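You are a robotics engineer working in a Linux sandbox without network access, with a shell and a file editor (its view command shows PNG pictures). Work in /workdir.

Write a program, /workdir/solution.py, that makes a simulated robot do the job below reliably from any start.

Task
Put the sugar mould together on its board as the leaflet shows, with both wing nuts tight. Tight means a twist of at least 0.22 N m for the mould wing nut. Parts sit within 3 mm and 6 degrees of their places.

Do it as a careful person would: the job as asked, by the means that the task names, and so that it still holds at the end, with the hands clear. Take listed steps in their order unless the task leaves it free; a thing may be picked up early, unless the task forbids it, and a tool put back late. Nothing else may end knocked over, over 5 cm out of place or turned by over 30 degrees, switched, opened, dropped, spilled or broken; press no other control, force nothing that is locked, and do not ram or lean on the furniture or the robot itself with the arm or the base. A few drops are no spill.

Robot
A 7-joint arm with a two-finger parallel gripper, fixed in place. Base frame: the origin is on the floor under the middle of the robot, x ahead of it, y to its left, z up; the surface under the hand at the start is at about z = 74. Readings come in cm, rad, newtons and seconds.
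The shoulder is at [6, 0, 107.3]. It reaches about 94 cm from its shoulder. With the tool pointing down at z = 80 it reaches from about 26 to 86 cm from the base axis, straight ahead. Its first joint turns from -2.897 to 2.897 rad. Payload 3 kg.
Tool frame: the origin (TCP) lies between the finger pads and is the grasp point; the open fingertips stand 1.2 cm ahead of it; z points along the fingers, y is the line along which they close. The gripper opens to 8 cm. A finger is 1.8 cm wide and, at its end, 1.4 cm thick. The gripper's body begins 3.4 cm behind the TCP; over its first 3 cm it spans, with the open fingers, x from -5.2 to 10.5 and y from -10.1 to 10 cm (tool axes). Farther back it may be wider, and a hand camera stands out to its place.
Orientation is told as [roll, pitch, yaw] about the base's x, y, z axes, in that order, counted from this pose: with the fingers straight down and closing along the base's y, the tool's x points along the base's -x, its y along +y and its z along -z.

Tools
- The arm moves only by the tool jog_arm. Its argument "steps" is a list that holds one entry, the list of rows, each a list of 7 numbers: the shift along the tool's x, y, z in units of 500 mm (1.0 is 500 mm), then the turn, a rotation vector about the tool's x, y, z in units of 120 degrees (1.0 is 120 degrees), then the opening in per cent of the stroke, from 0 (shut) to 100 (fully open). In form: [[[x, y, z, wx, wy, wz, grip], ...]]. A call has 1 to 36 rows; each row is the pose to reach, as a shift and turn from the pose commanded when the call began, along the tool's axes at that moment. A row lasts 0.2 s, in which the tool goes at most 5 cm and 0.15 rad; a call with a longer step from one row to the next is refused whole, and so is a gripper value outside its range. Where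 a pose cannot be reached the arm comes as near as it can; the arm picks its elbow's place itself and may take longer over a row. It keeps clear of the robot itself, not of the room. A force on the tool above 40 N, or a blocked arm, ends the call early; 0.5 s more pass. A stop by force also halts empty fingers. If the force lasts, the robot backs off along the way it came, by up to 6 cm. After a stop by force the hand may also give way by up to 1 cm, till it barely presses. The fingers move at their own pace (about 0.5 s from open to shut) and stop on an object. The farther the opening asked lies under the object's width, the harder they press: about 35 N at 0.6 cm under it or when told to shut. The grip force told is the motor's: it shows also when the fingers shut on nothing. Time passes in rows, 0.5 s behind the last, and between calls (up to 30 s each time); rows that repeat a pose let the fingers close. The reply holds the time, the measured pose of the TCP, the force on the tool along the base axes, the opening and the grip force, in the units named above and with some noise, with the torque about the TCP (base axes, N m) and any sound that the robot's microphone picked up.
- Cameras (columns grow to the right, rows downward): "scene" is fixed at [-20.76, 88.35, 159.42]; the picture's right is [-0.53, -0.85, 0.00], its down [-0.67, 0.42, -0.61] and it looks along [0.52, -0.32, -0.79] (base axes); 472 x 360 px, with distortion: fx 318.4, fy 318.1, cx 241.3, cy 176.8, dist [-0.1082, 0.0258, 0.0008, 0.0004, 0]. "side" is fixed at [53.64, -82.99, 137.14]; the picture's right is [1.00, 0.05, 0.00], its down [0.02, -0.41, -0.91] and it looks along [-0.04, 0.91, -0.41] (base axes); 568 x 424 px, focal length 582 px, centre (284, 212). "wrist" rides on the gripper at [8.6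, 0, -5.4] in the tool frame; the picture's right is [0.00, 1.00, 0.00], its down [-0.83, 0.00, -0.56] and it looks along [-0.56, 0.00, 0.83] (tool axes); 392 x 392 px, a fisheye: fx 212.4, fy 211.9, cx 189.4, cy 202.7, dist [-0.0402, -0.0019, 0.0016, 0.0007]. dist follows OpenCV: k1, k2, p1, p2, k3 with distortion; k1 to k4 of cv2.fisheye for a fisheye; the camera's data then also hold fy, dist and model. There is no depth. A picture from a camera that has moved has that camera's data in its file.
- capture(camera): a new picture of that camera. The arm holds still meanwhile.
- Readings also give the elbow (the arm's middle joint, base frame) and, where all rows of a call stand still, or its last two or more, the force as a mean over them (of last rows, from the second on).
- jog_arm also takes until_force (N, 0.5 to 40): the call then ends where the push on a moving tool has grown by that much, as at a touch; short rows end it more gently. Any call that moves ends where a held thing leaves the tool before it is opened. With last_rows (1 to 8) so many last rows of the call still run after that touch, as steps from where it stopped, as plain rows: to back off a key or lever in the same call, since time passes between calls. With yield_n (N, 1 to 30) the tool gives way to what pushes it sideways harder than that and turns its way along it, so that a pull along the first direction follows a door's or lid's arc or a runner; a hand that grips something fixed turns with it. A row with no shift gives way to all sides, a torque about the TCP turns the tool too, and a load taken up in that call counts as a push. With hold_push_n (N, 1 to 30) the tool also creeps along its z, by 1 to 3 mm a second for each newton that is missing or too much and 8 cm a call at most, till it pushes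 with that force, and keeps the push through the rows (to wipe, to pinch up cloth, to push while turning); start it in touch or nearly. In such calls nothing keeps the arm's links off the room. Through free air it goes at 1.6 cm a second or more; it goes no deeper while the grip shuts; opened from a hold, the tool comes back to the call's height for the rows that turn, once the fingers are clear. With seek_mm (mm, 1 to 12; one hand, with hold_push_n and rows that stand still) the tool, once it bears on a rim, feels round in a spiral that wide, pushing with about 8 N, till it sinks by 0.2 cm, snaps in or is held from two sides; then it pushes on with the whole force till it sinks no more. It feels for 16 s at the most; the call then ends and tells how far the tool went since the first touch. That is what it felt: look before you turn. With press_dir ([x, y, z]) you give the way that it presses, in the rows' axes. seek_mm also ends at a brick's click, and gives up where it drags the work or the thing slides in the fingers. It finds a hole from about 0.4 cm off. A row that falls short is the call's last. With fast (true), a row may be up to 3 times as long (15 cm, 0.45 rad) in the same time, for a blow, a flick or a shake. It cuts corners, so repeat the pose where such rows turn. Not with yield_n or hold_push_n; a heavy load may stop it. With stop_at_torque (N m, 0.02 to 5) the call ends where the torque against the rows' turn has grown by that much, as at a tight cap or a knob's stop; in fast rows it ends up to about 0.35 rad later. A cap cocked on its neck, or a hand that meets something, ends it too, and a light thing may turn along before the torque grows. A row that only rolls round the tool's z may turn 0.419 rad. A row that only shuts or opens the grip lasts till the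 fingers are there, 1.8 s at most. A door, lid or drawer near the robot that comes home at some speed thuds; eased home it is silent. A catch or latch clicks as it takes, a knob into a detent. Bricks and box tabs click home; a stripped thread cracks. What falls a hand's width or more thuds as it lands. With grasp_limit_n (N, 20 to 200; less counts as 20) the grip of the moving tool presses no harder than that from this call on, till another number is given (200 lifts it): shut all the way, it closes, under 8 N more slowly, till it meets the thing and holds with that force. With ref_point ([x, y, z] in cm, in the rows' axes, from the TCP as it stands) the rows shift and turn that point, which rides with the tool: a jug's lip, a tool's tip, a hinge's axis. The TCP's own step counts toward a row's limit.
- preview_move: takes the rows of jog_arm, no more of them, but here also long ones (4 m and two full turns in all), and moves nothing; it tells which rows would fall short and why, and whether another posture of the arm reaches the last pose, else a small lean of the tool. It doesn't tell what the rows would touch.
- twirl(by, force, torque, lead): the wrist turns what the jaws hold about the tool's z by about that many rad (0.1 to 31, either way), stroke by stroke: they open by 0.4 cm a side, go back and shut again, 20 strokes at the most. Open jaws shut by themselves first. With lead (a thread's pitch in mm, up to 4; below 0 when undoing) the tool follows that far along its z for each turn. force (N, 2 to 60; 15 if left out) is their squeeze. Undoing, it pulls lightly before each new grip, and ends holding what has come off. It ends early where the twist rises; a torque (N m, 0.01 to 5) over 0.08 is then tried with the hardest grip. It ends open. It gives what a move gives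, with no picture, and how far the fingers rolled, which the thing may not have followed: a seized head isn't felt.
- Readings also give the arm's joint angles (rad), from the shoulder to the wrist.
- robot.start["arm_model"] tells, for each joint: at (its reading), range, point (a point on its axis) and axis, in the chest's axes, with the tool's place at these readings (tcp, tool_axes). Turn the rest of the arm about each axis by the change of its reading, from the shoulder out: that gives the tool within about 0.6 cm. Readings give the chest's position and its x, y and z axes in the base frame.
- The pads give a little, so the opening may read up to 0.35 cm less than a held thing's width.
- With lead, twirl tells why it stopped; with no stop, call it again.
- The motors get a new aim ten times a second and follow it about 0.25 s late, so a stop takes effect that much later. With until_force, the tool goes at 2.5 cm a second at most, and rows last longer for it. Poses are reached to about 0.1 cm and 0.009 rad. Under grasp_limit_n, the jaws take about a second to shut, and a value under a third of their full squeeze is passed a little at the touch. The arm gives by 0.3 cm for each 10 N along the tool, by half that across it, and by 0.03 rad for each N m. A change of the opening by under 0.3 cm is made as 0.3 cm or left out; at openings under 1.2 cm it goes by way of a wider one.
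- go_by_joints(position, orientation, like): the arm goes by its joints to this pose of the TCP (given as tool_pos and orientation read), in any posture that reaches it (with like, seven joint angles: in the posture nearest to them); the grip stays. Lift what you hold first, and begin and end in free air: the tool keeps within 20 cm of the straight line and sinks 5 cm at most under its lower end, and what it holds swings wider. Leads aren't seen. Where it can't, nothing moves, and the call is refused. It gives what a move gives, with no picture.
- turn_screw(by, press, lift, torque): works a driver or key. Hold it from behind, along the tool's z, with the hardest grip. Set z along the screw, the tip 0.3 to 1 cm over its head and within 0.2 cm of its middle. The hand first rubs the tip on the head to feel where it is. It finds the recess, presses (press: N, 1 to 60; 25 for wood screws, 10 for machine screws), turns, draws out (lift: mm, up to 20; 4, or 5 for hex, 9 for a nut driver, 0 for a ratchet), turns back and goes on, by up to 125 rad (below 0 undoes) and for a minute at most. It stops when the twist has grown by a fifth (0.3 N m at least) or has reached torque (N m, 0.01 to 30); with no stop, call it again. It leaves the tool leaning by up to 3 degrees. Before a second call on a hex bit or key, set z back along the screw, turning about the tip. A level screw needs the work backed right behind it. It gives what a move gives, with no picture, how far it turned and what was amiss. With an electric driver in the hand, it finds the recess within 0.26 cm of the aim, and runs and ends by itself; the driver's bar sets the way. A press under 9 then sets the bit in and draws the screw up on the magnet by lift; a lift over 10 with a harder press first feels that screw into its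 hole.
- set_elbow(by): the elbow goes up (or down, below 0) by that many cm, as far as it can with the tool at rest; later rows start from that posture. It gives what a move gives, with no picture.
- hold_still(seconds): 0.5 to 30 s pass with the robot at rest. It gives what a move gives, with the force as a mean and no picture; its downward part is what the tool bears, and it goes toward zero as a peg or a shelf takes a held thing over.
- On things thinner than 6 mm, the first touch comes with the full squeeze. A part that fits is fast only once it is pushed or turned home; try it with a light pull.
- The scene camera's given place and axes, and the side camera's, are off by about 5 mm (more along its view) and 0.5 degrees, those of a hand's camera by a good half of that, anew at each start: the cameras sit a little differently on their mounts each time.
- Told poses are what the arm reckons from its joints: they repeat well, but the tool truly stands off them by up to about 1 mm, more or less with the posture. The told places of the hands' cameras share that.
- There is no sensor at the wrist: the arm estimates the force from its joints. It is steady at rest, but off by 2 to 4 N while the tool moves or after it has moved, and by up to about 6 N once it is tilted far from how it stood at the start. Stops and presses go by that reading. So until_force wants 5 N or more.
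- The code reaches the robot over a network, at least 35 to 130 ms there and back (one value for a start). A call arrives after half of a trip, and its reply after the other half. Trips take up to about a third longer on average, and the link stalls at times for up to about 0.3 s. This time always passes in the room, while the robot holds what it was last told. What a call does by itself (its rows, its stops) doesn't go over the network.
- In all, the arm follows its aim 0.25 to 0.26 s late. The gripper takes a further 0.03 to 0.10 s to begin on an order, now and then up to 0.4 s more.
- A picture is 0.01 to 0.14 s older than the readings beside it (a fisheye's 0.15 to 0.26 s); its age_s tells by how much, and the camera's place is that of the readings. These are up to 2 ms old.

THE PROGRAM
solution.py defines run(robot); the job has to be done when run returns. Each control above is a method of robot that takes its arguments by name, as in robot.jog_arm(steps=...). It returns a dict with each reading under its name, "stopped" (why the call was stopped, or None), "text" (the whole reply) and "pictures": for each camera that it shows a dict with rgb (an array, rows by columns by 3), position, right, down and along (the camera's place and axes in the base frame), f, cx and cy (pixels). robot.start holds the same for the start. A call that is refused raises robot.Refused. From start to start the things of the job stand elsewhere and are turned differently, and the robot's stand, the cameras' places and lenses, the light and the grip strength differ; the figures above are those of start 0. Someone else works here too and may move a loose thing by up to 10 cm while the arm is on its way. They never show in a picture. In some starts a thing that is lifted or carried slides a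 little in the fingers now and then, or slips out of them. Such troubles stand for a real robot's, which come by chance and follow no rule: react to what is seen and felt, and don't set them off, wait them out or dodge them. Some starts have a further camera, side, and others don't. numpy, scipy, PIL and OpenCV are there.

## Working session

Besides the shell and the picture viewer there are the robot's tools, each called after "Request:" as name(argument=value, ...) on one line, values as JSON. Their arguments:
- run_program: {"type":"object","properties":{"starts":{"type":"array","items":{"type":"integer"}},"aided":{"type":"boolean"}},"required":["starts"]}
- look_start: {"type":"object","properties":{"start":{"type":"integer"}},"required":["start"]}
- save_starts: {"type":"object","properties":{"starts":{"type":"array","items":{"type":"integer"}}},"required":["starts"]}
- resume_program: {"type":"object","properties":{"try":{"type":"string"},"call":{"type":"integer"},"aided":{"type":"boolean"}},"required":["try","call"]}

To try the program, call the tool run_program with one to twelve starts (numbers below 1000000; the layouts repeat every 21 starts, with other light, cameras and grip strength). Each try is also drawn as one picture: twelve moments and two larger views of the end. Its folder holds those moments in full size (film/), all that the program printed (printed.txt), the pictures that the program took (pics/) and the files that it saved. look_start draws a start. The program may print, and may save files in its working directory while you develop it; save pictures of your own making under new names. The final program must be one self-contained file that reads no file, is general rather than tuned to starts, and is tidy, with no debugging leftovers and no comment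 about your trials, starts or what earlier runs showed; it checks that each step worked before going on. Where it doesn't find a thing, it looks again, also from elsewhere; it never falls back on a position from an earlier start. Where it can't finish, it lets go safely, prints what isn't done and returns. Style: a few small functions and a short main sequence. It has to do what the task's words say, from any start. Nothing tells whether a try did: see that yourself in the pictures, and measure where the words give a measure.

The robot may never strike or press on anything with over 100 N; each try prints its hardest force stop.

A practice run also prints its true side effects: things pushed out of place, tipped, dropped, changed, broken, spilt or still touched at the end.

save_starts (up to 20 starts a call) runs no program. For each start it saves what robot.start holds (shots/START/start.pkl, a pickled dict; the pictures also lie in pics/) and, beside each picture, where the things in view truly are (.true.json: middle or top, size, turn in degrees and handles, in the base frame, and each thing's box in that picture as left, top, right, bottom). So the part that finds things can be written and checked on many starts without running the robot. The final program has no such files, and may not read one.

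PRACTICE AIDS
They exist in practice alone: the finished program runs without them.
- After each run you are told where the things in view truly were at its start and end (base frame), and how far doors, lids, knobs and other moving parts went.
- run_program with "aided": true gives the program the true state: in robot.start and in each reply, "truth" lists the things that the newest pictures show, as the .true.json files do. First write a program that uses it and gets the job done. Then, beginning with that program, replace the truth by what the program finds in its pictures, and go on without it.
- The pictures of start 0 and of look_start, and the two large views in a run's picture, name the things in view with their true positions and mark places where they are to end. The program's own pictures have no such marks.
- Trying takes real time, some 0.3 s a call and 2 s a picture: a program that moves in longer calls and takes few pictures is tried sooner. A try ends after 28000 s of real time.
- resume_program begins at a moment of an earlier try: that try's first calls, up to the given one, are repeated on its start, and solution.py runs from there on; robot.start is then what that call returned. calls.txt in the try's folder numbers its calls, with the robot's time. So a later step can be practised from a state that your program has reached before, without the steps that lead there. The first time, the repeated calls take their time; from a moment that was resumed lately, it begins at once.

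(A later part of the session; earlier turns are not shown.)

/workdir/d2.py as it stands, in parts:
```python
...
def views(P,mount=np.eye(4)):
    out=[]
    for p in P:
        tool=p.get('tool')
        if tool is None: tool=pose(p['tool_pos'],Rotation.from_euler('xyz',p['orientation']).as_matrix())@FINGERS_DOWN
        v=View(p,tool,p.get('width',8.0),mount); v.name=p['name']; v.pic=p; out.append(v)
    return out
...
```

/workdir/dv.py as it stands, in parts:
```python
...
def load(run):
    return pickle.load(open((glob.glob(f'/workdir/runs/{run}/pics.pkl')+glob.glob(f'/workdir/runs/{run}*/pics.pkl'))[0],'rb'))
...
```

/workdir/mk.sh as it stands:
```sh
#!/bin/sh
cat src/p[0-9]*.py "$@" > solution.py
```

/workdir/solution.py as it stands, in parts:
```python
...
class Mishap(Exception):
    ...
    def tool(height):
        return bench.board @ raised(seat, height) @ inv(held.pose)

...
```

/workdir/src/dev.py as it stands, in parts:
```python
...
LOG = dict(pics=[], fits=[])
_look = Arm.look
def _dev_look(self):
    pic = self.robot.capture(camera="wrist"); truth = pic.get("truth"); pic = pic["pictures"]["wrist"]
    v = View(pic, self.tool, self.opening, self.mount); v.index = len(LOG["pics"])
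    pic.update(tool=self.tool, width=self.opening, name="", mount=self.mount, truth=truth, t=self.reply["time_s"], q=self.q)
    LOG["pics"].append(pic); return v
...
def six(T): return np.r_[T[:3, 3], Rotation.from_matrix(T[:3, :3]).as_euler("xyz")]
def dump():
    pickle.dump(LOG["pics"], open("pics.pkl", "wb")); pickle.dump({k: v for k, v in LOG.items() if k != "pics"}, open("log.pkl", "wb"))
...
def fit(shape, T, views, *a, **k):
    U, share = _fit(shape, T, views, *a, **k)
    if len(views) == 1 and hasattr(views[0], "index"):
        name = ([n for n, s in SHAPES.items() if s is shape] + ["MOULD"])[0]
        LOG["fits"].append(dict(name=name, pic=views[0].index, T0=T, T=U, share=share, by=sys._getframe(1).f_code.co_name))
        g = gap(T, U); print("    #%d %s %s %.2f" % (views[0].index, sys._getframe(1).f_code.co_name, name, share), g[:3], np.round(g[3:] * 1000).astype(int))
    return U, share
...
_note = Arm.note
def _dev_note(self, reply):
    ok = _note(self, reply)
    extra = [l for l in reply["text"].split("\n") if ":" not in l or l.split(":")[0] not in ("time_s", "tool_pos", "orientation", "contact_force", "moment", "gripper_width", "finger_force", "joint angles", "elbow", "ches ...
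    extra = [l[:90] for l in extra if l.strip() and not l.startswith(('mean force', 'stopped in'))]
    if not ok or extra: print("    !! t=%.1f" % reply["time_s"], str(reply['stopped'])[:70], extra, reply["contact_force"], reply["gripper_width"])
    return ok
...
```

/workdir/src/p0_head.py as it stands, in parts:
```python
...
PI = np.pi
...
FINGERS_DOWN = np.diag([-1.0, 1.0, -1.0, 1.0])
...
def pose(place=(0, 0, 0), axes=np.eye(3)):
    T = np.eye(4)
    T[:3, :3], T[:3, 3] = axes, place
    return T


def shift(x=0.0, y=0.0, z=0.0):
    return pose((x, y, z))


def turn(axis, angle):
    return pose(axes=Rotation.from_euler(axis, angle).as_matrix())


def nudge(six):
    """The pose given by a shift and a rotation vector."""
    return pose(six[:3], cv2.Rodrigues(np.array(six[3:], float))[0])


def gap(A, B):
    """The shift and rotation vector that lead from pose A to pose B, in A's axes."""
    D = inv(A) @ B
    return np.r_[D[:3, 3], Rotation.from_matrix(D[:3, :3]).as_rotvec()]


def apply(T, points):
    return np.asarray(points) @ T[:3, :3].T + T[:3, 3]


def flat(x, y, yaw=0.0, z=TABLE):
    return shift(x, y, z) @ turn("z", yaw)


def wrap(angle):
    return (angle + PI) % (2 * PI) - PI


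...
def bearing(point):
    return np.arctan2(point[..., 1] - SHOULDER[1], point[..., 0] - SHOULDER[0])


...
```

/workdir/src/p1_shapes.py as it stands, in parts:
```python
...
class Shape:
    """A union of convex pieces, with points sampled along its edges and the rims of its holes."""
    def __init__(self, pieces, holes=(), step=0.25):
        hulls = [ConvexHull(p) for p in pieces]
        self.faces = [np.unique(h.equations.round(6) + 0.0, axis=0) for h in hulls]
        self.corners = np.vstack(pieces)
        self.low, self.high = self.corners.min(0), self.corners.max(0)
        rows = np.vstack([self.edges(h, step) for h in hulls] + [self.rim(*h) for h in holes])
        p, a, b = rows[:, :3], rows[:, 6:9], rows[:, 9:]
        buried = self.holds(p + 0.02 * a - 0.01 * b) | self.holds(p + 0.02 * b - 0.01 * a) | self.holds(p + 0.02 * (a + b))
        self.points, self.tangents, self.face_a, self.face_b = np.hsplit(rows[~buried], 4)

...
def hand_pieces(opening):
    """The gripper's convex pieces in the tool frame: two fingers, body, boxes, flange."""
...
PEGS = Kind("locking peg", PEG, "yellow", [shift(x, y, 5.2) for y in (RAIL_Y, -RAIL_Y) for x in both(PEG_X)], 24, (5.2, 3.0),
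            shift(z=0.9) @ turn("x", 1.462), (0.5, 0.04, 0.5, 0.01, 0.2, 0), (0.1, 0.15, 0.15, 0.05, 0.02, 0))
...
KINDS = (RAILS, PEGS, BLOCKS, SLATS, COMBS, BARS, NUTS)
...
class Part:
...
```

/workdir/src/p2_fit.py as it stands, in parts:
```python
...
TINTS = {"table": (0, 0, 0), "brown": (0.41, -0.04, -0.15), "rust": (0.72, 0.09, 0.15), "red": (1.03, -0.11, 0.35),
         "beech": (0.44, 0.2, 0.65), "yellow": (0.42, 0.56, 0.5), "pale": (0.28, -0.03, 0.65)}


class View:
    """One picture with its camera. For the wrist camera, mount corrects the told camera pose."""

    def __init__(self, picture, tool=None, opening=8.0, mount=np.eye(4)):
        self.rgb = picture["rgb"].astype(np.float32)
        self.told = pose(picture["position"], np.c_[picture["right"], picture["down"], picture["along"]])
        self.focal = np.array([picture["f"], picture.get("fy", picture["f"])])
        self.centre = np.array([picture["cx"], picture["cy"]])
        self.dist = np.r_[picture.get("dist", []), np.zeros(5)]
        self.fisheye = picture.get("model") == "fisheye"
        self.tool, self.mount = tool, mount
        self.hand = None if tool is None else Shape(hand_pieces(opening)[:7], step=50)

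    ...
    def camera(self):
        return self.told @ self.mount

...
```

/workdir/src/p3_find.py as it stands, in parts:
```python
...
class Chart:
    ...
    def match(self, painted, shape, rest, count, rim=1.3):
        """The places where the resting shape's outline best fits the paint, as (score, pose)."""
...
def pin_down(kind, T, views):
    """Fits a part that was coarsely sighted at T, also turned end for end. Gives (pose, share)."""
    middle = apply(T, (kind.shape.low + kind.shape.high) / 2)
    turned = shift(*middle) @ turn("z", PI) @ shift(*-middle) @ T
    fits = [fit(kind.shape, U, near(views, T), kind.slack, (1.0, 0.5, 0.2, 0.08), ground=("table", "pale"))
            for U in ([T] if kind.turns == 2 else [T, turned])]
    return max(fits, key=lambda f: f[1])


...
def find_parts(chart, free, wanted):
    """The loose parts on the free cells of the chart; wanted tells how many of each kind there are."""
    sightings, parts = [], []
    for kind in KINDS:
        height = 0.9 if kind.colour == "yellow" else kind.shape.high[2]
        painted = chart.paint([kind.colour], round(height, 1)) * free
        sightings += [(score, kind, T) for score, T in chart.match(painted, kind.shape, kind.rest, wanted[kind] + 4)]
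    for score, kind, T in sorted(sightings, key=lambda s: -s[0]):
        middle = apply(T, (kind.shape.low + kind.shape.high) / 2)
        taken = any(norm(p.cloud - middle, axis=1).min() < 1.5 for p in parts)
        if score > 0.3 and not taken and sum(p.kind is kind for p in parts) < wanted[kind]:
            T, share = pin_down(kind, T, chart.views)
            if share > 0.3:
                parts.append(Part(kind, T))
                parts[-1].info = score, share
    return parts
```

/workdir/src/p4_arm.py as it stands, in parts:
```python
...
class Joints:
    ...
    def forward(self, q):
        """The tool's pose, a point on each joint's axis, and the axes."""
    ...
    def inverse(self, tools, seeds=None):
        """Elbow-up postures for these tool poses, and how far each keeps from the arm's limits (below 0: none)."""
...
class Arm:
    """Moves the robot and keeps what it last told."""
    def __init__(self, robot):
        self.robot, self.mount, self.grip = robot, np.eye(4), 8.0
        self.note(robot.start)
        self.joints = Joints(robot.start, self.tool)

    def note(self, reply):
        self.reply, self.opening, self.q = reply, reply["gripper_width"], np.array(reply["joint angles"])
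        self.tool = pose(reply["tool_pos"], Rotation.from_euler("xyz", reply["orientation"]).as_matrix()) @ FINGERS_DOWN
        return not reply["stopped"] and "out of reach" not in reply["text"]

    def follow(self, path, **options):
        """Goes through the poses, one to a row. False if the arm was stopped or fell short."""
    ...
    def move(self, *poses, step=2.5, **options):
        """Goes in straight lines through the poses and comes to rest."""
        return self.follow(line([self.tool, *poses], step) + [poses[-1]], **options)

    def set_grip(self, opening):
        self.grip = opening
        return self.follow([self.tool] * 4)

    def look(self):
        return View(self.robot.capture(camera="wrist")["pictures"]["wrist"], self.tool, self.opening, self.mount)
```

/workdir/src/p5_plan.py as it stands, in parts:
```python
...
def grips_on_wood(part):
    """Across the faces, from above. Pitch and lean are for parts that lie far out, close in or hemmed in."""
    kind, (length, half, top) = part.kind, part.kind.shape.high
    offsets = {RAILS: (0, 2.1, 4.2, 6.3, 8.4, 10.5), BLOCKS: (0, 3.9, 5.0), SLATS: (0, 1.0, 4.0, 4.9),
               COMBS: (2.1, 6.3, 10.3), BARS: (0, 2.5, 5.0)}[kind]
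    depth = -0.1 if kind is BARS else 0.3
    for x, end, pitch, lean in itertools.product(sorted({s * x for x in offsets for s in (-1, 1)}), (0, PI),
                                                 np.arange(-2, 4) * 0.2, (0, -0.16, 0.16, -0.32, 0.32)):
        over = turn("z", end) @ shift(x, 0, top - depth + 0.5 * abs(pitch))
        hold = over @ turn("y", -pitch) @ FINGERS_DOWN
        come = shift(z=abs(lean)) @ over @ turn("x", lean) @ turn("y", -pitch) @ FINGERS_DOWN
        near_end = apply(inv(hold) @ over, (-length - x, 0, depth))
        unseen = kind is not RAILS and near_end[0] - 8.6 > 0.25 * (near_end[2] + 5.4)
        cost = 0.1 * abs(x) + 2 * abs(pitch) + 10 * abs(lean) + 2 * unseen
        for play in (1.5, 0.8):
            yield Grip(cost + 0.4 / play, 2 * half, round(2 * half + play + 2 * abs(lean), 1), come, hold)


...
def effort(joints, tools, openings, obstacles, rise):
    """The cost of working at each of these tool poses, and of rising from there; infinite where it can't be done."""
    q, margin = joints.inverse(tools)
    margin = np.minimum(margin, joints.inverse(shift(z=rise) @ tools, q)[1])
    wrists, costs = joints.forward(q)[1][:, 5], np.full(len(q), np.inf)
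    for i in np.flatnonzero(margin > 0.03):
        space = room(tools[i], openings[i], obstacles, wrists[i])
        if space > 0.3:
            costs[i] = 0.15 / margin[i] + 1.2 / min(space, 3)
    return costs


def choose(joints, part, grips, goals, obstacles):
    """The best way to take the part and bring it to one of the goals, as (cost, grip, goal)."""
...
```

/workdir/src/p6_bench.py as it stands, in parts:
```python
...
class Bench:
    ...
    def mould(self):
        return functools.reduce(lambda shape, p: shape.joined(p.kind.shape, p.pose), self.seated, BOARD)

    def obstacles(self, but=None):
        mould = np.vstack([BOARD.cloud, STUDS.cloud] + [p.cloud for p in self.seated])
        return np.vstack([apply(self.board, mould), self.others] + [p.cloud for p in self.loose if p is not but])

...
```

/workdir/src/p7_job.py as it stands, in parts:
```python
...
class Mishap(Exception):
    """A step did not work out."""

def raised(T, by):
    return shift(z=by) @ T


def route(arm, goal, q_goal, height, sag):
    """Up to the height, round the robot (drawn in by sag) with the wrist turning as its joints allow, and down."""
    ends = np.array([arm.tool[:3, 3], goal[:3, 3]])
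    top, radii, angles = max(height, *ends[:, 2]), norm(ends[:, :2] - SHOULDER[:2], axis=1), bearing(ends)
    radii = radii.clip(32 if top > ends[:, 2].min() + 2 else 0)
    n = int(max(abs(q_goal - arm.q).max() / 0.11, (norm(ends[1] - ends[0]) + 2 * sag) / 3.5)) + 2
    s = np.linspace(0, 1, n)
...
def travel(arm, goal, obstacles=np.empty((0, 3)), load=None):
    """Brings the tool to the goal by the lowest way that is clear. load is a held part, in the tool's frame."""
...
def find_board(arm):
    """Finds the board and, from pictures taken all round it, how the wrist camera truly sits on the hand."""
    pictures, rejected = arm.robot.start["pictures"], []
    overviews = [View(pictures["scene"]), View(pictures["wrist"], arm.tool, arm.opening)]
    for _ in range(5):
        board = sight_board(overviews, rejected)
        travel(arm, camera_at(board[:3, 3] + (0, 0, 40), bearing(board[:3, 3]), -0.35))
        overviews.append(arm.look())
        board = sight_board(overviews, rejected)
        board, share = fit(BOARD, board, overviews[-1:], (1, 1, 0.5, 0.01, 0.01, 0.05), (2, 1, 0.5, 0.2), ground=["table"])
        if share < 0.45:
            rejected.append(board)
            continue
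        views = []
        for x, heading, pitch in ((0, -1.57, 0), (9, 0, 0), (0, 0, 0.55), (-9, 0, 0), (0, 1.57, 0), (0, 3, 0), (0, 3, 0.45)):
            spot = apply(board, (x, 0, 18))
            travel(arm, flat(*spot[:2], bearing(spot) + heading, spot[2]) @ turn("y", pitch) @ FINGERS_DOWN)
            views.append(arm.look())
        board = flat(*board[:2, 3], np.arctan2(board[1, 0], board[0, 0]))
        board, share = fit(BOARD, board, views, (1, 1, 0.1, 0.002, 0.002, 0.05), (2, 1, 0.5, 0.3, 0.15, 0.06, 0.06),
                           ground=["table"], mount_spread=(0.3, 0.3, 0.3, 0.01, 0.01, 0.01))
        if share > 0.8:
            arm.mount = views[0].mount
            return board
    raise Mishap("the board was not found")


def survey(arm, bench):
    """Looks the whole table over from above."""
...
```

```bash
cd /workdir; python - <<'EOF'
import re
def sub(f,a,b,n=1):
    s=open(f).read(); assert a in s,(f,a); open(f,'w').write(s.replace(a,b,n))
sub('src/p2_fit.py','''class View:
    """One picture with its camera. For the wrist camera, mount corrects the told camera pose."""

    def __init__(self, picture, tool=None, opening=8.0, mount=np.eye(4)):''','''WRIST_CAMERA = shift(8.62, 0, -5.41) @ turn("xz", (-0.597, PI / 2))       # as it is told, in the tool frame


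class View:
    """One picture with its camera. The wrist camera's needs the jaws' opening; mount corrects its told pose."""

    def __init__(self, picture, opening=None, mount=np.eye(4)):''')
sub('src/p2_fit.py','''        self.tool, self.mount = tool, mount
        self.hand = None if tool is None else Shape(hand_pieces(opening)[:7], step=50)''','''        self.tool, self.mount = self.told @ inv(WRIST_CAMERA), mount
        self.hand = None if opening is None else Shape(hand_pieces(opening)[:7], step=50)''')
sub('src/p2_fit.py','''(0.42, 0.56, 0.5), "pale": (0.28, -0.03, 0.65)}


WRIST''','''(0.42, 0.56, 0.5), "pale": (0.28, -0.03, 0.65)}
WRIST''')
sub('src/p4_arm.py','''        self.robot, self.mount, self.grip = robot, np.eye(4), 8.0''','''        self.robot, self.mount, self.bias, self.grip = robot, np.eye(4), np.zeros(3), 8.0''')
sub('src/p4_arm.py','''        self.tool = pose(reply["tool_pos"], Rotation.from_euler("xyz", reply["orientation"]).as_matrix()) @ FINGERS_DOWN''','''        self.tool = shift(*reply["tool_pos"] + self.bias) @ turn("xyz", reply["orientation"]) @ FINGERS_DOWN''')
sub('src/p4_arm.py','''    def look(self):
        return View(self.robot.capture(camera="wrist")["pictures"]["wrist"], self.tool, self.opening, self.mount)''','''    def settle(self, goal, spot):
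        """Brings a spot (tool frame) close to where the goal has it: the motors take their aim in coarse steps."""
        self.move(goal, step=1.0)
        for slack in np.linspace(0.02, 0.06, 9):
            miss = apply(goal, spot) - apply(self.tool, spot)
            yaw = Rotation.from_matrix(goal[:3, :3] @ self.tool[:3, :3].T).as_rotvec()[2]
            if norm(miss[:2]) < slack and abs(yaw) < 0.005:
                break
            self.follow([shift(*miss) @ spun(self.tool, yaw * (abs(yaw) >= 0.005), spot)] * 2)

    def look(self):
        """Takes a picture. Its camera's pose also tells the tool's more exactly than the readings do."""
        view = View(self.robot.capture(camera="wrist")["pictures"]["wrist"], self.opening, self.mount)
        self.tool, self.bias = view.tool, self.bias + (view.tool - self.tool)[:3, 3]
        return view''')
sub('src/p0_head.py','''def wrap(angle):''','''def raised(T, by):
    return shift(z=by) @ T


def spun(T, angle, spot=(0, 0, 0)):
    """The pose T, turned about the upright through a spot given in its own frame."""
    return shift(*apply(T, spot)) @ turn("z", angle) @ shift(*-apply(T, spot)) @ T


def wrap(angle):''')
sub('src/p7_job.py','''def raised(T, by):
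    return shift(z=by) @ T


''','')
sub('src/p7_job.py','View(pictures["wrist"], arm.tool, arm.opening)','View(pictures["wrist"], arm.opening)')
sub('src/p3_find.py','''    middle = apply(T, (kind.shape.low + kind.shape.high) / 2)
    turned = shift(*middle) @ turn("z", PI) @ shift(*-middle) @ T
''','''    turned = spun(T, PI, kind.shape.middle)
''')
sub('src/p3_find.py','''        middle = apply(T, (kind.shape.low + kind.shape.high) / 2)
        taken = any(norm(p.cloud - middle, axis=1).min() < 1.5 for p in parts)''','''        taken = any(norm(p.cloud - apply(T, kind.shape.middle), axis=1).min() < 1.5 for p in parts)''')
sub('src/p3_find.py','''                parts[-1].info = score, share
''','')
sub('src/p1_shapes.py','''        self.low, self.high = self.corners.min(0), self.corners.max(0)
''','''        self.low, self.high = self.corners.min(0), self.corners.max(0)
        self.middle = (self.low + self.high) / 2
''')
sub('src/p5_plan.py','''        cost = 0.1 * abs(x) + 2 * abs(pitch) + 10 * abs(lean) + 2 * unseen''','''        cost = (0.25 if kind.turns == 2 else 0.15) * abs(x) + 2 * abs(pitch) + 10 * abs(lean) + 3 * unseen''')
sub('src/p5_plan.py','0.15 / margin[i] + 1.2 / min(space, 3)','0.15 / margin[i] + 0.7 / min(space, 2)')
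sub('d2.py','''        tool=p.get('tool')
        if tool is None: tool=pose(p['tool_pos'],Rotation.from_euler('xyz',p['orientation']).as_matrix())@FINGERS_DOWN
        v=View(p,tool,p.get('width',8.0),mount)''','''        v=View(p,p.get('width',8.0),mount)''')
sub('src/dev.py','''    pic = self.robot.capture(camera="wrist"); truth = pic.get("truth"); pic = pic["pictures"]["wrist"]
    v = View(pic, self.tool, self.opening, self.mount); v.index = len(LOG["pics"])
    pic.update(''','''    robot = self.robot
    class R:
        def capture(s, **k): s.r = robot.capture(**k); return s.r
    self.robot = r = R()
    try: v = _look(self)
    finally: self.robot = robot
    v.index = len(LOG["pics"]); truth = r.r.get("truth"); pic = r.r["pictures"]["wrist"]
    pic.update(''')
sub('src/dev.py',"extra = [l[:90] for l in extra if l.strip() and not l.startswith(('mean force', 'stopped in'))]","extra = [l[:200] for l in extra if l.strip() and not l.startswith(('mean force', 'stopped in'))]")
sub('src/dev.py',"""    ok = _note(self, reply)
""","""    ok = _note(self, reply); LOG["calls"] = LOG.get("calls", 0) + 1
""")
EOF
cat > src/p8_act.py <<'EOF'


# ---------------------------------------------------------------- handling parts

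HOVER = 5.5
GRIPPED = (0.06, 0.04, 0.02, 0.006, 0.002, 0.006)       # how far a part may lie off the pose that the grip gave it
POSTURE = (0.15, 0.15, 0.06, 0.002, 0.002, 0.005)       # how far the mould may seem to shift with the arm's posture


def lower(arm, *poses, force=9):
    """Comes down gently through the poses. False if something was in the way."""
    return arm.move(*poses, step=0.4, until_force=force)


def take(arm, bench, part, grip):
    """Looks at the part from close by, grips and lifts it. Gives it as held, in the tool's frame."""
    kind, arm.grip = part.kind, grip.opening
    travel(arm, raised(part.pose @ grip.come, HOVER), bench.obstacles())
    others = [(p.kind.shape, p.pose) for p in bench.loose if p is not part]
    T, share = fit(kind.shape, part.pose, [arm.look()], kind.slack, (0.8, 0.4, 0.15, 0.06), others, ("table", "pale"))
    if share < 0.45 or norm(gap(part.pose, T)[:3]) > 1.2:
        raise Mishap("the %s is no longer where it was" % kind.name)
    part.pose, tool = T, T @ grip.come
    if not lower(arm, raised(tool, HOVER - 1), tool):
        raise Mishap("the fingers met something beside the %s" % kind.name)
    arm.set_grip(0)
    if abs(arm.opening + 0.1 - grip.width) > 0.45:
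        raise Mishap("the fingers missed the %s" % kind.name)
    bench.loose.remove(part)
    view = arm.look()
    hold = grip.hold @ nudge(gap(tool, arm.tool) * (1, 0, 1, 0, 1, 0))
    T, _ = fit(kind.shape, arm.tool @ inv(hold), [view], GRIPPED if kind.turns < 3 else kind.slide, (0.2, 0.1, 0.05))
    held = Part(kind, inv(arm.tool) @ T)
    if not arm.move(raised(arm.tool, HOVER), step=1.0):
        raise Mishap("the %s did not come up" % kind.name)
    return held


def measure(arm, bench, held):
    """Finds, in one picture, how the part lies in the fingers and where the mould is."""
    view, kind = arm.look(), held.kind
    fit(kind.shape, arm.tool @ held.pose, [view], kind.slide, (0.3, 0.3, 0.15, 0.06, 0.04))
    T, share = fit(kind.shape, arm.tool @ held.pose, [view], GRIPPED if kind.turns < 3 else kind.slide, (0.2, 0.1, 0.05))
    board, seen = fit(bench.mould(), bench.board, [view], POSTURE, (0.3, 0.15, 0.06, 0.04), [(kind.shape, T)])
    return board, inv(arm.tool) @ T


def feel_in(arm, width=3):
    down = arm.tool[:3, :3].T @ (0, 0, -1)
    return arm.follow([arm.tool] * 2, hold_push_n=8, seek_mm=width, press_dir=down.tolist())


def set_in(arm, bench, held, seat):
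    """Lines the held part up over its seat (board's frame), stop by stop, and lowers it."""
    stops = held.kind.stops
    travel(arm, bench.board @ raised(seat, stops[0]) @ inv(held.pose), bench.obstacles(), held)
    for height, next_height in zip(stops, stops[1:]):
        for _ in range(2):
            board, inhand = measure(arm, bench, held)
            goal, spot = board @ raised(seat, height) @ inv(inhand), inhand[:3, 3] if held.kind.turns < 3 else apply(inhand, (0, 0, held.kind.shape.low[2]))
            if norm(apply(goal, spot) - apply(arm.tool, spot)) > 0.03 or norm(gap(goal, arm.tool)[3:]) > 0.008:
                n = LOG["calls"]; arm.settle(goal, spot)
                print("    settle", LOG["calls"] - n, gap(goal @ inhand, arm.tool @ inhand) * (10, 10, 10, 1e3, 1e3, 1e3))
        def left():
            return (arm.tool @ inhand)[2, 3] - (board @ raised(seat, next_height))[2, 3]
        lower(arm, raised(arm.tool, -left() - 0.15 * (next_height == 0)))
        print("    down %.2f" % left(), gap(board @ raised(seat, next_height), arm.tool @ inhand) * (10, 10, 10, 1e3, 1e3, 1e3))
        for _ in range(2):
            if left() > 0.25:
                feel_in(arm)
                print("    felt %.2f" % left(), gap(board @ raised(seat, next_height), arm.tool @ inhand) * (10, 10, 10, 1e3, 1e3, 1e3))
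    return left() < 0.25


def let_go(arm, opening):
    arm.set_grip(opening)
    arm.move(raised(arm.tool, HOVER), step=1.0)


def inspect(arm, bench, kind, seat):
    """How the part truly lies at its seat, in the board's frame, and the share of its edges that were seen there."""
    view = arm.look()
    board, _ = fit(bench.mould(), bench.board, [view], POSTURE, (0.3, 0.15, 0.06), [(kind.shape, bench.board @ seat)])
    T, share = fit(kind.shape, board @ seat, [view], (0.1, 0.1, 0.05, 0.01, 0.005, 0.01 * (kind is not PEGS)),
                   others=[(bench.mould(), board)])
    return inv(board) @ T, share
EOF
cat > src/x4.py <<'EOF'


def run(robot):
    try:
        arm=Arm(robot); bench=Bench(find_board(arm)); survey(arm,bench)
        for kind in KINDS[:6]:
            for seat in kind.seats:
                seats=[seat@turn('z',2*PI*i/kind.turns) for i in range(kind.turns)]
                goals=[bench.board@raised(s,kind.stops[-1]) for s in seats]
                c,grip,goal,part=min([(*choose(arm.joints,p,(grips_to_upend if kind.turns>2 else grips_on_wood)(p),goals,bench.obstacles(p)),p) for p in bench.loose if p.kind is kind],key=lambda w:w[0])
                if grip is None: print('no way',kind.name); continue
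                s=raised(inv(bench.board)@goal,-kind.stops[-1])
                print(kind.name,'cost %.1f'%c,'t',arm.reply['time_s'],six(grip.hold)); keep(arm,bench)
                try: held=take(arm,bench,part,grip)
                except Mishap as e: print('MISHAP',e); let_go(arm,grip.opening); survey(arm,bench); return
                print('    width',arm.opening,arm.reply['finger_force'])
                ok=set_in(arm,bench,held,s); print('    set',ok,arm.opening)
                let_go(arm,round(grip.width+.8,1))
                if kind is PEGS:
                    top=bench.board@raised(seat,1.6+1.15); 
                    T=flat(*top[:2,3],bearing(top[:3,3]),top[2,3])@FINGERS_DOWN
                    arm.grip=0; travel(arm,raised(T,5),bench.obstacles()); arm.look()
                    ok=lower(arm,raised(T,-.2),force=25); print('    push',ok,arm.reply['contact_force'],arm.tool[2,3]-T[2,3]); arm.move(raised(T,4))
                T,share=inspect(arm,bench,kind,s); print('    seat',gap(s,T)[:3],np.round(1000*gap(s,T)[3:]),'%.2f'%share)
                bench.seated.append(Part(kind,s))
        keep(arm,bench)
    finally: dump()
EOF
cat >> src/dev.py <<'EOF'
def keep(arm, bench):
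    ix = lambda L: [(KINDS.index(p.kind), p.pose) for p in L]
    LOG.setdefault("states", []).append(dict(t=arm.reply["time_s"], mount=arm.mount, bias=arm.bias, grip=arm.grip, board=bench.board, others=bench.others, loose=ix(bench.loose), seated=ix(bench.seated)))
def restore(robot, run, i):
    import glob
    S = pickle.load(open(glob.glob("/workdir/runs/%s*/log.pkl" % run)[0], "rb"))["states"][i]
    if "arm_model" not in robot.start: robot.start["arm_model"] = None
    arm = Arm(robot); arm.mount, arm.bias, arm.grip = S["mount"], S["bias"], S["grip"]; arm.note(robot.start)
    bench = Bench(S["board"]); bench.others = S["others"]
    bench.loose, bench.seated = ([Part(KINDS[k], T) for k, T in S[n]] for n in ("loose", "seated"))
    return arm, bench
EOF
sh mk.sh src/dev.py src/x4.py; python -c "import solution"; python plan_test.py 7 2 3 4 8 9
```

```text
7  nut 2.4 w2.3
2  peg 2.9 w6.0 nut 3.8 w2.3
3  peg 1.8 w1.8 peg 3.5 w1.8 nut 1.9 w4.2 nut 2.1 w4.2
4  peg 1.6 w1.8 nut 1.4 w4.2
8  peg 2.1 w0.9 nut 2.8 w2.3
9  peg 1.4 w1.8 peg 2.5 w0.9 nut 3.3 w2.3
```

Request:
run_program(starts=[7,23,25,29])

```text
start 7: the program ran to its end; ended at 125 s after 61 calls; force stops 0; side effects: none; picture: runs/015_start7/film.png
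truly, at the start (base frame, cm): side rail middle [52.4, 48.0, 75.6], turned -5.0 degrees; end block middle [70.5, -0.4, 75.4], turned -7.0 degrees; long comb middle [57.4, 66.1, 75.4], turned -177.0 degrees; red clamp bar middle [34.9, 32.9, 75.0], turned -14.0 degrees; side rail middle [55.0, 71.2, 75.6], turned -3.0 degrees; end block middle [69.6, -24.4, 75.4], turned 116.0 degrees; long comb middle [51.4, 55.4, 75.4], turned -178.0 degrees; red clamp bar middle [34.2, 11.3, 75.0], turned -4.0 degrees; cross slat middle [41.0, -3.3, 75.8], turned -92.0 degrees; cross slat middle [40.8, -7.3, 75.8], turned -92.0 degrees; cross slat middle [47.4, 1.8, 75.4], turned 84.0 degrees; cross slat middle [47.1, -30.2, 75.4], turned -176.0 degrees; cross slat middle [40.5, -19.3, 75.8], turned -92.0 degrees; yellow locking peg middle [56.8, -25.7, 74.7], turned 59.0 degrees; yellow locking peg middle [63.0, -10.7, 74.7], turned 92.0 degrees; yellow locking peg middle [74.0, -15.6, 74.7], turned 47.0 degrees
truly, at the end (base frame, cm): side rail middle [57.7, 51.2, 75.6], turned -5.0 degrees; end block middle [70.5, -0.4, 75.4], turned -7.0 degrees; long comb middle [57.4, 66.1, 75.4], turned -177.0 degrees; red clamp bar middle [34.9, 32.9, 75.0], turned -14.0 degrees; side rail middle [55.0, 71.2, 75.6], turned -3.0 degrees; end block middle [69.6, -24.4, 75.4], turned 116.0 degrees; long comb middle [51.4, 55.4, 75.4], turned -178.0 degrees; red clamp bar middle [34.2, 11.3, 75.0], turned -4.0 degrees; cross slat middle [41.0, -3.3, 75.8], turned -92.0 degrees; cross slat middle [40.8, -7.3, 75.8], turned -92.0 degrees; cross slat middle [47.4, 1.8, 75.4], turned 84.0 degrees; cross slat middle [47.1, -30.2, 75.4], turned -176.0 degrees; cross slat middle [40.5,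 -19.3, 75.8], turned -92.0 degrees; yellow locking peg middle [56.8, -25.7, 74.7], turned 59.0 degrees; yellow locking peg middle [63.0, -10.7, 74.7], turned 92.0 degrees; yellow locking peg middle [74.0, -15.6, 74.7], turned 47.0 degrees
    #0 find_board BOARD 0.79 [ 0.01 -0.01 -0.09] [-1 -2 28]
    #13 pin_down NUT 0.84 [0.32 0.   0.13] [  6 -21 -11]
    #13 pin_down NUT 0.20 [-0.12  0.   -0.24] [-2 17  0]
side rail cost 1.3 t 70.5 [0.   0.   2.9  3.14 0.   3.14]
    #18 take RAIL 0.14 [ 0.04  0.06 -0.  ] [0 0 0]
MISHAP the side rail is no longer where it was
    #24 pin_down NUT 0.86 [0.14 0.   0.01] [  5 -15   2]
    #24 pin_down NUT 0.25 [-0.15  0.   -0.14] [-3 14  9]

start 23: the program ran to its end; ended at 132 s after 62 calls; force stops 0; side effects: none; picture: runs/015_start23/film.png
truly, at the start (base frame, cm): side rail middle [56.9, 33.8, 75.6], turned -3.0 degrees; end block middle [53.8, -8.6, 75.4], turned -91.0 degrees; long comb middle [48.6, 52.0, 75.8], turned 3.0 degrees; red clamp bar middle [35.8, 25.3, 75.0], turned -12.0 degrees; side rail middle [47.2, 41.6, 75.6], turned -6.0 degrees; end block middle [63.5, -16.9, 75.4], turned -89.0 degrees; long comb middle [46.6, 64.1, 75.4], turned -2.0 degrees; red clamp bar middle [37.6, -0.4, 75.0], turned -1.0 degrees; cross slat middle [41.3, -14.9, 75.8], turned -85.0 degrees; cross slat middle [30.7, -8.2, 75.4], turned -176.0 degrees; cross slat middle [42.0, -22.8, 75.8], turned -85.0 degrees; cross slat middle [42.3, -26.8, 75.8], turned -85.0 degrees; cross slat middle [82.4, -31.7, 75.4], turned -159.0 degrees; yellow locking peg middle [68.2, -0.7, 74.7], turned -174.0 degrees; yellow locking peg middle [42.0, -42.8, 74.7], turned 80.0 degrees; yellow locking peg middle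 [33.2, -34.9, 74.7], turned 14.0 degrees
truly, at the end (base frame, cm): side rail middle [62.2, 31.4, 75.6], turned -4.0 degrees; end block middle [53.8, -8.6, 75.4], turned -91.0 degrees; long comb middle [48.6, 52.0, 75.8], turned 3.0 degrees; red clamp bar middle [35.8, 25.3, 75.0], turned -12.0 degrees; side rail middle [47.2, 41.6, 75.6], turned -6.0 degrees; end block middle [63.5, -16.9, 75.4], turned -89.0 degrees; long comb middle [46.6, 64.1, 75.4], turned -2.0 degrees; red clamp bar middle [37.6, -0.4, 75.0], turned -1.0 degrees; cross slat middle [41.3, -14.9, 75.8], turned -85.0 degrees; cross slat middle [30.7, -8.2, 75.4], turned -176.0 degrees; cross slat middle [42.0, -22.8, 75.8], turned -85.0 degrees; cross slat middle [42.3, -26.8, 75.8], turned -85.0 degrees; cross slat middle [82.4, -31.7, 75.4], turned -159.0 degrees; yellow locking peg middle [68.2, -0.7, 74.7], turned -174.0 degrees; yellow locking peg middle [42.0, -42.8, 74.7], turned 80.0 degrees; yellow locking peg middle [33.2, -34.9, 74.7], turned 14.0 degrees
    #0 find_board BOARD 0.80 [-0.07 -0.26 -0.51] [ -1  -1 -31]
side rail cost 1.3 t 71.4 [0.   0.   2.9  3.14 0.   3.14]
    #18 take RAIL 0.92 [ 0.07  0.04 -0.01] [-1  1 -1]
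    !! t=95.8 stopped in row 13: the force on the tool changed by as much as was ask [] [0.8, -0.6, 1.6] 3.68
MISHAP the fingers met something beside the side rail

start 25: the program crashed; ended at 150 s after 44 calls; force stops 0; side effects: mould rail1 is still touched; picture: runs/015_start25/film.png
truly, at the start (base frame, cm): side rail middle [15.4, 66.8, 75.6], turned 45.0 degrees; end block middle [52.4, 38.3, 75.4], turned -42.0 degrees; long comb middle [3.5, 77.8, 75.8], turned 52.0 degrees; red clamp bar middle [11.6, 43.3, 75.0], turned 41.0 degrees; side rail middle [12.3, 70.4, 75.6], turned 42.0 degrees; end block middle [80.0, 23.1, 75.4], turned -32.0 degrees; long comb middle [-5.6, 81.5, 75.4], turned -153.0 degrees; red clamp bar middle [28.7, 27.3, 75.0], turned 47.0 degrees; cross slat middle [42.8, 20.8, 75.8], turned -50.0 degrees; cross slat middle [59.5, 31.1, 75.4], turned -40.0 degrees; cross slat middle [47.9, 14.6, 75.8], turned -50.0 degrees; cross slat middle [50.4, 11.6, 75.8], turned -50.0 degrees; cross slat middle [62.1, 2.9, 75.4], turned 87.0 degrees; yellow locking peg middle [51.1, 30.0, 74.7], turned -63.0 degrees; yellow locking peg middle [48.4, 57.3, 74.7], turned 137.0 degrees; yellow locking peg middle [40.9, 26.9, 74.7], turned -128.0 degrees
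truly, at the end (base frame, cm): side rail middle [15.4, 66.8, 75.6], turned 45.0 degrees; end block middle [52.4, 38.3, 75.4], turned -42.0 degrees; long comb middle [3.5, 77.8, 75.8], turned 52.0 degrees; red clamp bar middle [11.6, 43.3, 75.0], turned 41.0 degrees; side rail middle [29.0, 51.9, 92.8], turned 110.0 degrees; end block middle [80.0, 23.1, 75.4], turned -32.0 degrees; long comb middle [-5.6, 81.5, 75.4], turned -153.0 degrees; red clamp bar middle [28.7, 27.3, 75.0], turned 47.0 degrees; cross slat middle [42.8, 20.8, 75.8], turned -50.0 degrees; cross slat middle [59.5, 31.1, 75.4], turned -40.0 degrees; cross slat middle [47.9, 14.6, 75.8], turned -50.0 degrees; cross slat middle [50.4, 11.6, 75.8], turned -50.0 degrees; cross slat middle [62.1, 2.9, 75.4], turned 87.0 degrees; yellow locking peg middle [51.1, 30.0, 74.7], turned -63.0 degrees; yellow locking peg middle [48.4, 57.3, 74.7], turned 137.0 degrees; yellow locking peg middle [40.9, 26.9, 74.7], turned -128.0 degrees
    #0 find_board BOARD 0.78 [ 0.32  0.17 -0.28] [  0   0 -11]
side rail cost 1.4 t 109.3 [0.   0.   2.9  3.14 0.   3.14]
    #18 take RAIL 0.93 [0.04 0.05 0.04] [-1  1  0]
    #19 take RAIL 0.90 [-0.01  0.01 -0.02] [-2 -1 -3]
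    width 2.19 21.3
    !! t=149.9 None ['out of reach, approached as far as the arm can: row 25 (row 25: joint 3, 6 at its end (1 is at the shoulder); short by 1.6 cm and 0.122 rad)'] [0.8, -0.1, -0.1] 2.19
Traceback (most recent call last):
  File "solution.py", line 965, in run
    ok=set_in(arm,bench,held,s); print('    set',ok,arm.opening)
  File "solution.py", line 868, in set_in
    travel(arm, bench.board @ raised(seat, stops[0]) @ inv(held.pose), bench.obstacles(), held)
    ~~~~~~^^^^^^^^^^^^^^^^^^^^^^^^^^^^^^^^^^^^^^^^^^^^^^^^^^^^^^^^^^^^^^^^^^^^^^^^^^^^^^^^^^^^^
  File "solution.py", line 754, in travel
    raise Mishap("the arm was stopped on its way: %s" % arm.reply["stopped"])
<run_path>.Mishap: the arm was stopped on its way: None

start 29: the program ran to its end; ended at 771 s after 419 calls; force stops 0; side effects: none; picture: runs/015_start29/film.png
truly, at the start (base frame, cm): side rail middle [7.9, 61.6, 75.6], turned 44.0 degrees; end block middle [49.7, 30.9, 75.4], turned 87.0 degrees; long comb middle [-2.8, 70.2, 75.8], turned 48.0 degrees; red clamp bar middle [7.0, 40.8, 75.0], turned 48.0 degrees; side rail middle [4.4, 64.6, 75.6], turned 45.0 degrees; end block middle [68.7, 30.0, 75.4], turned 154.0 degrees; long comb middle [0.0, 81.9, 75.4], turned 52.0 degrees; red clamp bar middle [24.9, 24.4, 75.0], turned 39.0 degrees; cross slat middle [39.4, 18.9, 75.8], turned -45.0 degrees; cross slat middle [42.2, 16.1, 75.8], turned -45.0 degrees; cross slat middle [39.3, 4.1, 75.4], turned 45.0 degrees; cross slat middle [62.2, 0.2, 75.4], turned -22.0 degrees; cross slat middle [50.7, 7.6, 75.8], turned -45.0 degrees; yellow locking peg middle [58.8, 8.2, 74.7], turned -140.0 degrees; yellow locking peg middle [50.8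, 48.6, 74.7], turned 109.0 degrees; yellow locking peg middle [70.5, 17.5, 74.7], turned 90.0 degrees
truly, at the end (base frame, cm): side rail middle [22.4, 39.3, 77.6], turned -45.0 degrees; end block middle [37.4, 35.4, 77.8], turned 135.0 degrees; long comb middle [26.3, 43.1, 77.8], turned -45.0 degrees; red clamp bar middle [7.0, 40.8, 75.0], turned 48.0 degrees; side rail middle [33.6, 50.5, 77.6], turned 135.0 degrees; end block middle [18.5, 54.4, 77.8], turned -45.0 degrees; long comb middle [-1.3, 83.4, 74.4], turned 54.0 degrees; red clamp bar middle [24.9, 24.4, 75.0], turned 39.0 degrees; cross slat middle [30.9, 41.9, 77.8], turned 135.0 degrees; cross slat middle [27.9, 44.9, 77.8], turned 135.0 degrees; cross slat middle [33.9, 38.9, 77.8], turned 135.0 degrees; cross slat middle [22.0, 50.9, 77.8], turned 135.0 degrees; cross slat middle [25.0, 47.9, 77.8], turned 135.0 degrees; yellow locking peg middle [17.9, 43.8, 77.9], turned 89.0 degrees; yellow locking peg middle [50.8, 48.6, 74.7], turned 109.0 degrees; yellow locking peg middle [38.0, 46.0, 77.9], turned -106.0 degrees
4 [0.08 0.   0.04] [-3  1 -1]
    #79 inspect SLAT 0.95 [-0.05  0.   -0.02] [0 0 0]
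    seat [-0.05  0.   -0.02] [ 0. -0. -0.] 0.95
cross slat cost 2.8 t 613.6 [ 1.    0.    2.6   3.14 -0.2   3.14]
    #80 take SLAT 0.95 [ 0.05  0.04 -0.02] [ 0  1 -4]
    #81 take SLAT 0.94 [-0.03  0.02 -0.  ] [-2  0  0]
    width 0.72 36.4
    #82 measure SLAT 0.83 [ 0.13 -0.01 -0.19] [ -4 -49  -1]
    #82 measure SLAT 0.59 [ 0.02  0.   -0.  ] [ 0  0 -1]
    #82 measure MOULD 0.73 [0.   0.02 0.04] [ 1  2 -1]
    settle 7 [-0.16  0.25 -0.21 -2.78  1.5   3.08]
    #83 measure SLAT 0.90 [ 0.15 -0.01 -0.18] [ -4 -61  -1]
    #83 measure SLAT 0.63 [ 0.02 -0.   -0.  ] [0 0 0]
    #83 measure MOULD 0.75 [ 0.03 -0.01  0.01] [ 1  3 -2]
    settle 6 [ 0.4  -0.05  0.14 -2.73  1.25  4.08]
    !! t=659.5 stopped in row 11: the force on the tool changed by as much as was ask [] [-1.0, -0.7, 1.1] 0.7
    down 0.28 [ 0.51  0.2   2.79 -0.78  6.25  1.67]
    !! t=665.6 stopped in row 2: it sank and bears again, or is held from two sides;  ['the tool went since the first touch: [0.01, -0.12, -0.01]'] [-1.7, 0.6, 0.0] 0.7
    felt 0.25 [ 0.02 -0.49  2.46 -1.75  3.24 -3.12]
    set True 0.7
    #84 inspect MOULD 0.79 [-0.   -0.    0.02] [-1  1  0]
    #84 inspect SLAT 0.90 [-0.03 -0.08 -0.  ] [ 2  0 -1]
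    seat [-0.03 -0.08 -0.  ] [ 2.  0. -1.] 0.90
long comb cost 3.0 t 669.4 [-2.1   0.    2.7   3.14 -0.4   3.14]
    #85 take COMB 0.94 [0.06 0.04 0.04] [ 0  1 -1]
    #86 take COMB 0.89 [-0.02  0.03  0.  ] [-2  0 -2]
    width 0.76 36.8
    #87 measure COMB 0.81 [0.1  0.01 0.04] [-1 18  1]
    #87 measure COMB 0.79 [0.   0.01 0.  ] [-1  0  1]
    #87 measure MOULD 0.70 [ 0.   -0.05  0.06] [1 2 0]
    settle 7 [-0.3  -0.38 -0.25 -3.83 -1.98 -3.54]
    #88 measure COMB 0.88 [ 0.07 -0.    0.04] [ 0 19  0]
    #88 measure COMB 0.86 [0. 0. 0.] [0 0 0]
    #88 measure MOULD 0.71 [ 0.02 -0.02  0.06] [ 0  2 -1]
    settle 5 [ 0.29  0.2  -0.22  2.9   5.26 -3.37]
    down -0.00 [-0.01  0.43 -0.02  2.9   5.26 -4.37]
    set True 0.76
    #89 inspect MOULD 0.65 [0.01 0.   0.02] [ 1  2 -2]
    #89 inspect COMB 0.94 [-0.01  0.06  0.01] [-2  0 -2]
    seat [-0.01  0.06  0.01] [-2.  0. -2.] 0.94
long comb cost 3.0 t 713.8 [ 2.1  -0.    2.7   3.14 -0.4  -0.  ]
    #90 take COMB 0.90 [-0.05 -0.01  0.04] [0 0 3]
    #91 take COMB 0.99 [-0.   -0.02  0.  ] [ 1  0 -5]
    !! t=727.1 stopped in row 6: the held thing left the tool; the commanded pose is  [] [0.2, -1.2, -0.9] 0.0
MISHAP the long comb did not come up
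```

```bash
cd /workdir; python - <<'EOF'
import re
L=open('runs/015_start29/printed.txt').read().split('\n'); out=[]; seen=set()
for l in L:
    l=re.sub(r'\s+',' ',l).replace('[ ','[').replace(' ]',']')
    m=re.match(r' #(\d+) measure (\w+) (.*)',l)
    if m:
        if m[2]!='MOULD' and m[1] not in seen: out[-1]+=' |M'+m[3]
        seen.add(m[1]); continue
    if 'cost' in l: out.append(l[:60])
    elif re.match(r' (down|felt|seat|push|!!)',l) and out: out[-1]+=' |'+re.sub(r'stopped in row \d+: ','',l)[:(24 if '!!' in l else 12 if 'down' in l or 'felt' in l else 50)]
print('\n'.join(out[:15]))
EOF
grep -v "#" runs/015_start25/printed.txt | head -5 | cut -c1-200; awk '{print $2}' runs/015_start25/calls.txt | tr '\n' ' '; python - <<'EOF'
exec(open('/workdir/d2.py').read())
for p in load('015_start25'): print(p['t'],p['q'].round(2))
EOF
```

```text
side rail cost 1.5 t 74.4 [0. 0. 2.9 3.14 0. 3.14] |M0.78 [0. -0.01 -0.01] [-4 0 0] |M0.81 [0. 0. -0.01] [0 0 0] | down -0.05  | seat [-0.02 0.01 0.] [-3. 1. -3.] 0.85
side rail cost 1.5 t 126.9 [0. 0. 2.9 3.14 0. -0.] |M0.81 [-0.05 0.02 -0.03] [2 6 2] |M0.80 [-0.05 0.02 -0.02] [3 6 2] | down -0.01  | seat [0.02 -0.05 0.01] [-1. -0. -0.] 0.86
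locking peg cost 2.0 t 161.3 [0. 0.57 1.16 -3.14 -1.01 -1.57 |M0.85 [-0. -0. 0.06] [-2 0 0] |M0.88 [-0. -0. 0.06] [-2 0 0] | down 0.01 [ | push True [-2.0, -4.2, 10.4] 0.21019290552004577 | seat [0.01 0.02 0.] [-1. 0. 0.] 0.74
locking peg cost 2.1 t 213.0 [0. 0.58 1.16 3.14 -1.01 -1.57] |M0.69 [-0.04 0.06 0.] [-10 -2 0] |M0.76 [-0.06 0.07 0.07] [-14 -4 0] | down -0.07  | push True [-0.5, -2.7, 9.5] 0.19538840290540804 | seat [-0.01 0.02 0.01] [1. -0. 0.] 0.69
locking peg cost 3.1 t 266.3 [-0. 0.44 0.92 3.14 -1.31 -1.57 |M0.68 [-0.04 0.02 0.01] [-7 -3 0] |M0.65 [-0.03 0.02 0.02] [-7 -1 0] | down -0.02  | push True [-0.1, -3.8, 12.9] 0.20360317977160491 | seat [0.03 0.07 0.] [-1. -0. 0.] 0.73
end block cost 2.0 t 324.0 [-3.9 0. 2.5 3.14 0. 3.14] |M0.97 [0.01 0.02 0.01] [2 -2 2] |M0.94 [0.01 0.03 0.01] [4 -2 3] | down 0.10 [ |M0.92 [-0.01 0.02 0.02] [2 -1 0] |M0.88 [-0. 0.02 0.02] [3 -2 1] | !! t=370.9 the force on | down 2.63 [ | !! t=375.0 it sank and  | felt -0.03  | seat [0.06 0.03 -0.01] [-1. 2. -2.] 0.91
end block cost 2.1 t 378.4 [3.9 -0. 2.5 3.14 0. -0.] |M0.90 [-0.06 -0.01 -0.] [-4 9 3] |M0.90 [-0.06 -0. -0.] [-4 9 2] | down -0.00  |M0.90 [-0.05 -0. 0.] [-1 8 1] |M0.89 [-0.06 -0. -0.] [-1 9 1] | !! t=424.4 the force on | down 2.70 [ | !! t=430.7 it sank and  | felt 0.02 [ | seat [-0.05 -0.07 0.] [2. -1. -5.] 0.94
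cross slat cost 2.0 t 434.3 [0. 0. 2.5 3.14 0. -0.] |M0.86 [-0.07 -0.02 -0.03] [0 8 0] |M0.84 [-0.07 -0.03 -0.03] [-2 7 -1] | down 0.05 [ | seat [0.01 0.02 -0.01] [-1. -1. 1.] 0.97
cross slat cost 2.2 t 478.3 [0. 0. 2.5 3.14 0. 3.14] |M0.90 [0.03 0.02 0.02] [-3 -10 0] |M0.90 [0.03 0.02 0.02] [-3 -10 0] | down -0.02  | seat [-0. 0.02 -0.02] [-0. 0. 1.] 0.96
cross slat cost 1.7 t 519.7 [0. 0. 2.5 3.14 0. 3.14] |M0.87 [-0.01 0.01 -0.11] [-3 -12 1] |M0.88 [-0.01 0.02 -0.11] [1 -12 1] | !! t=555.9 the force on | down 0.55 [ | !! t=562.8 it sank and  | felt 0.04 [ | seat [0.06 0.05 0.01] [-1. 1. -3.] 0.89
cross slat cost 2.7 t 566.4 [0. 0. 2.5 3.14 0. 3.14] |M0.89 [0.04 0.01 0.04] [-4 -9 -1] |M0.91 [0.02 0.02 0.05] [-3 -6 0] | !! t=610.1 the force on | down -0.08  | seat [-0.05 0. -0.02] [0. -0. -0.] 0.95
cross slat cost 2.8 t 613.6 [1. 0. 2.6 3.14 -0.2 3.14] |M0.83 [0.13 -0.01 -0.19] [-4 -49 -1] |M0.90 [0.15 -0.01 -0.18] [-4 -61 -1] | !! t=659.5 the force on | down 0.28 [ | !! t=665.6 it sank and  | felt 0.25 [ | seat [-0.03 -0.08 -0.] [2. 0. -1.] 0.90
long comb cost 3.0 t 669.4 [-2.1 0. 2.7 3.14 -0.4 3.14] |M0.81 [0.1 0.01 0.04] [-1 18 1] |M0.88 [0.07 -0. 0.04] [0 19 0] | down -0.00  | seat [-0.01 0.06 0.01] [-2. 0. -2.] 0.94
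long comb cost 3.0 t 713.8 [2.1 -0. 2.7 3.14 -0.4 -0.] | !! t=727.1 the held thi
side rail cost 1.4 t 109.3 [0.   0.   2.9  3.14 0.   3.14]
    width 2.19 21.3
    !! t=149.9 None ['out of reach, approached as far as the arm can: row 25 (row 25: joint 3, 6 at its end (1 is at the shoulder); short by 1.6 cm and 0.122 rad)'] [0.8, -0.1, -0.1] 2.19
Traceback (most recent call last):
5.0 5.1 11.4 11.6 16.2 16.3 19.4 19.5 22.4 22.5 27.1 27.2 31.9 32.0 35.3 35.4 44.2 47.6 47.7 55.1 55.2 62.5 62.6 70.5 70.6 78.2 78.4 85.0 85.1 91.2 91.3 97.0 97.1 102.8 102.9 109.3 109.4 134.7 134.8 138.8 140.4 140.5 142.6 149.9 5.0 [ 0.74  0.44  0.46  1.49 -0.16  1.6   0.11]
11.4 [ 0.76  0.22  0.33  2.23 -0.11  0.7   1.65]
16.2 [ 0.49  0.18  0.44  2.3  -0.12  0.68  0.09]
19.4 [ 0.69  0.55  0.47  1.73 -0.2   1.47  0.15]
22.4 [ 0.7   0.35  0.55  2.1  -0.26  0.77  0.18]
27.1 [ 0.33  0.29  0.76  2.23 -0.31  0.72 -1.35]
31.9 [ 0.13  0.38  0.97  2.2  -0.46  0.78 -2.68]
35.3 [ 0.29  0.23  0.68  2.42 -1.07  0.15 -2.14]
47.6 [-1.23 -1.05  2.1   0.92  0.85  1.54  0.36]
55.1 [-1.53 -1.02  2.28  0.83  0.7   1.51  0.24]
62.5 [-1.84 -1.1   2.25  0.66  0.77  1.58  0.02]
70.5 [-2.14 -1.13  2.21  0.62  0.81  1.6  -0.27]
78.2 [-2.37 -1.08  2.22  0.72  0.78  1.57 -0.57]
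85.0 [-1.84 -0.67  1.94  1.86  0.48  1.27 -0.87]
91.2 [-1.17 -0.52  1.73  2.13  0.47  1.24 -0.49]
97.0 [-0.85 -0.56  1.8   2.05  0.59  1.31 -0.13]
102.8 [-0.9  -0.76  2.06  1.62  0.76  1.45  0.21]
109.3 [-1.14 -1.04  2.34  0.89  0.83  1.65  0.61]
134.7 [-1.08 -0.99  2.39  1.49  0.76  0.98  0.37]
140.4 [-1.13 -1.08  2.45  1.45  0.79  0.91  0.35]
```

```bash
cd /workdir
cat > src/x5.py <<'EOF'


def run(robot):
    arm=Arm(robot); arm.look(); rng=np.random.default_rng(1)
    for i in range(14):
        r,a=rng.uniform(35,70),rng.uniform(-.5,1.6)
        T=flat(6+r*np.cos(a),r*np.sin(a),a+rng.uniform(-1.8,3.4),rng.uniform(92,100))@turn('y',rng.choice([0,0,.4,1.2]))@FINGERS_DOWN
        q,m=arm.joints.inverse([T])
        if m[0]<0.05: continue
        t=arm.reply['time_s']; q0=arm.q; P=arm.joints.forward(np.linspace(q0,q[0],20))[0]
        try: r=robot.go_by_joints(position=(T[:3,3]-arm.bias).tolist(),orientation=Rotation.from_matrix((T@FINGERS_DOWN)[:3,:3]).as_euler('xyz').tolist(),like=q[0].tolist())
        except robot.Refused as e: print('refused',e,P[:,2,3].min()); continue
        arm.note(r); print('%.1fs dq %.1f'%(r['time_s']-t,abs(q0-q[0]).max()),arm.q-q[0],gap(T,arm.tool)*[10,10,10,1e3,1e3,1e3],'low %.0f'%P[:,2,3].min())
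    print(r['text'][-400:])
EOF
sh mk.sh src/dev.py src/x5.py
```

```text
(no output)
```

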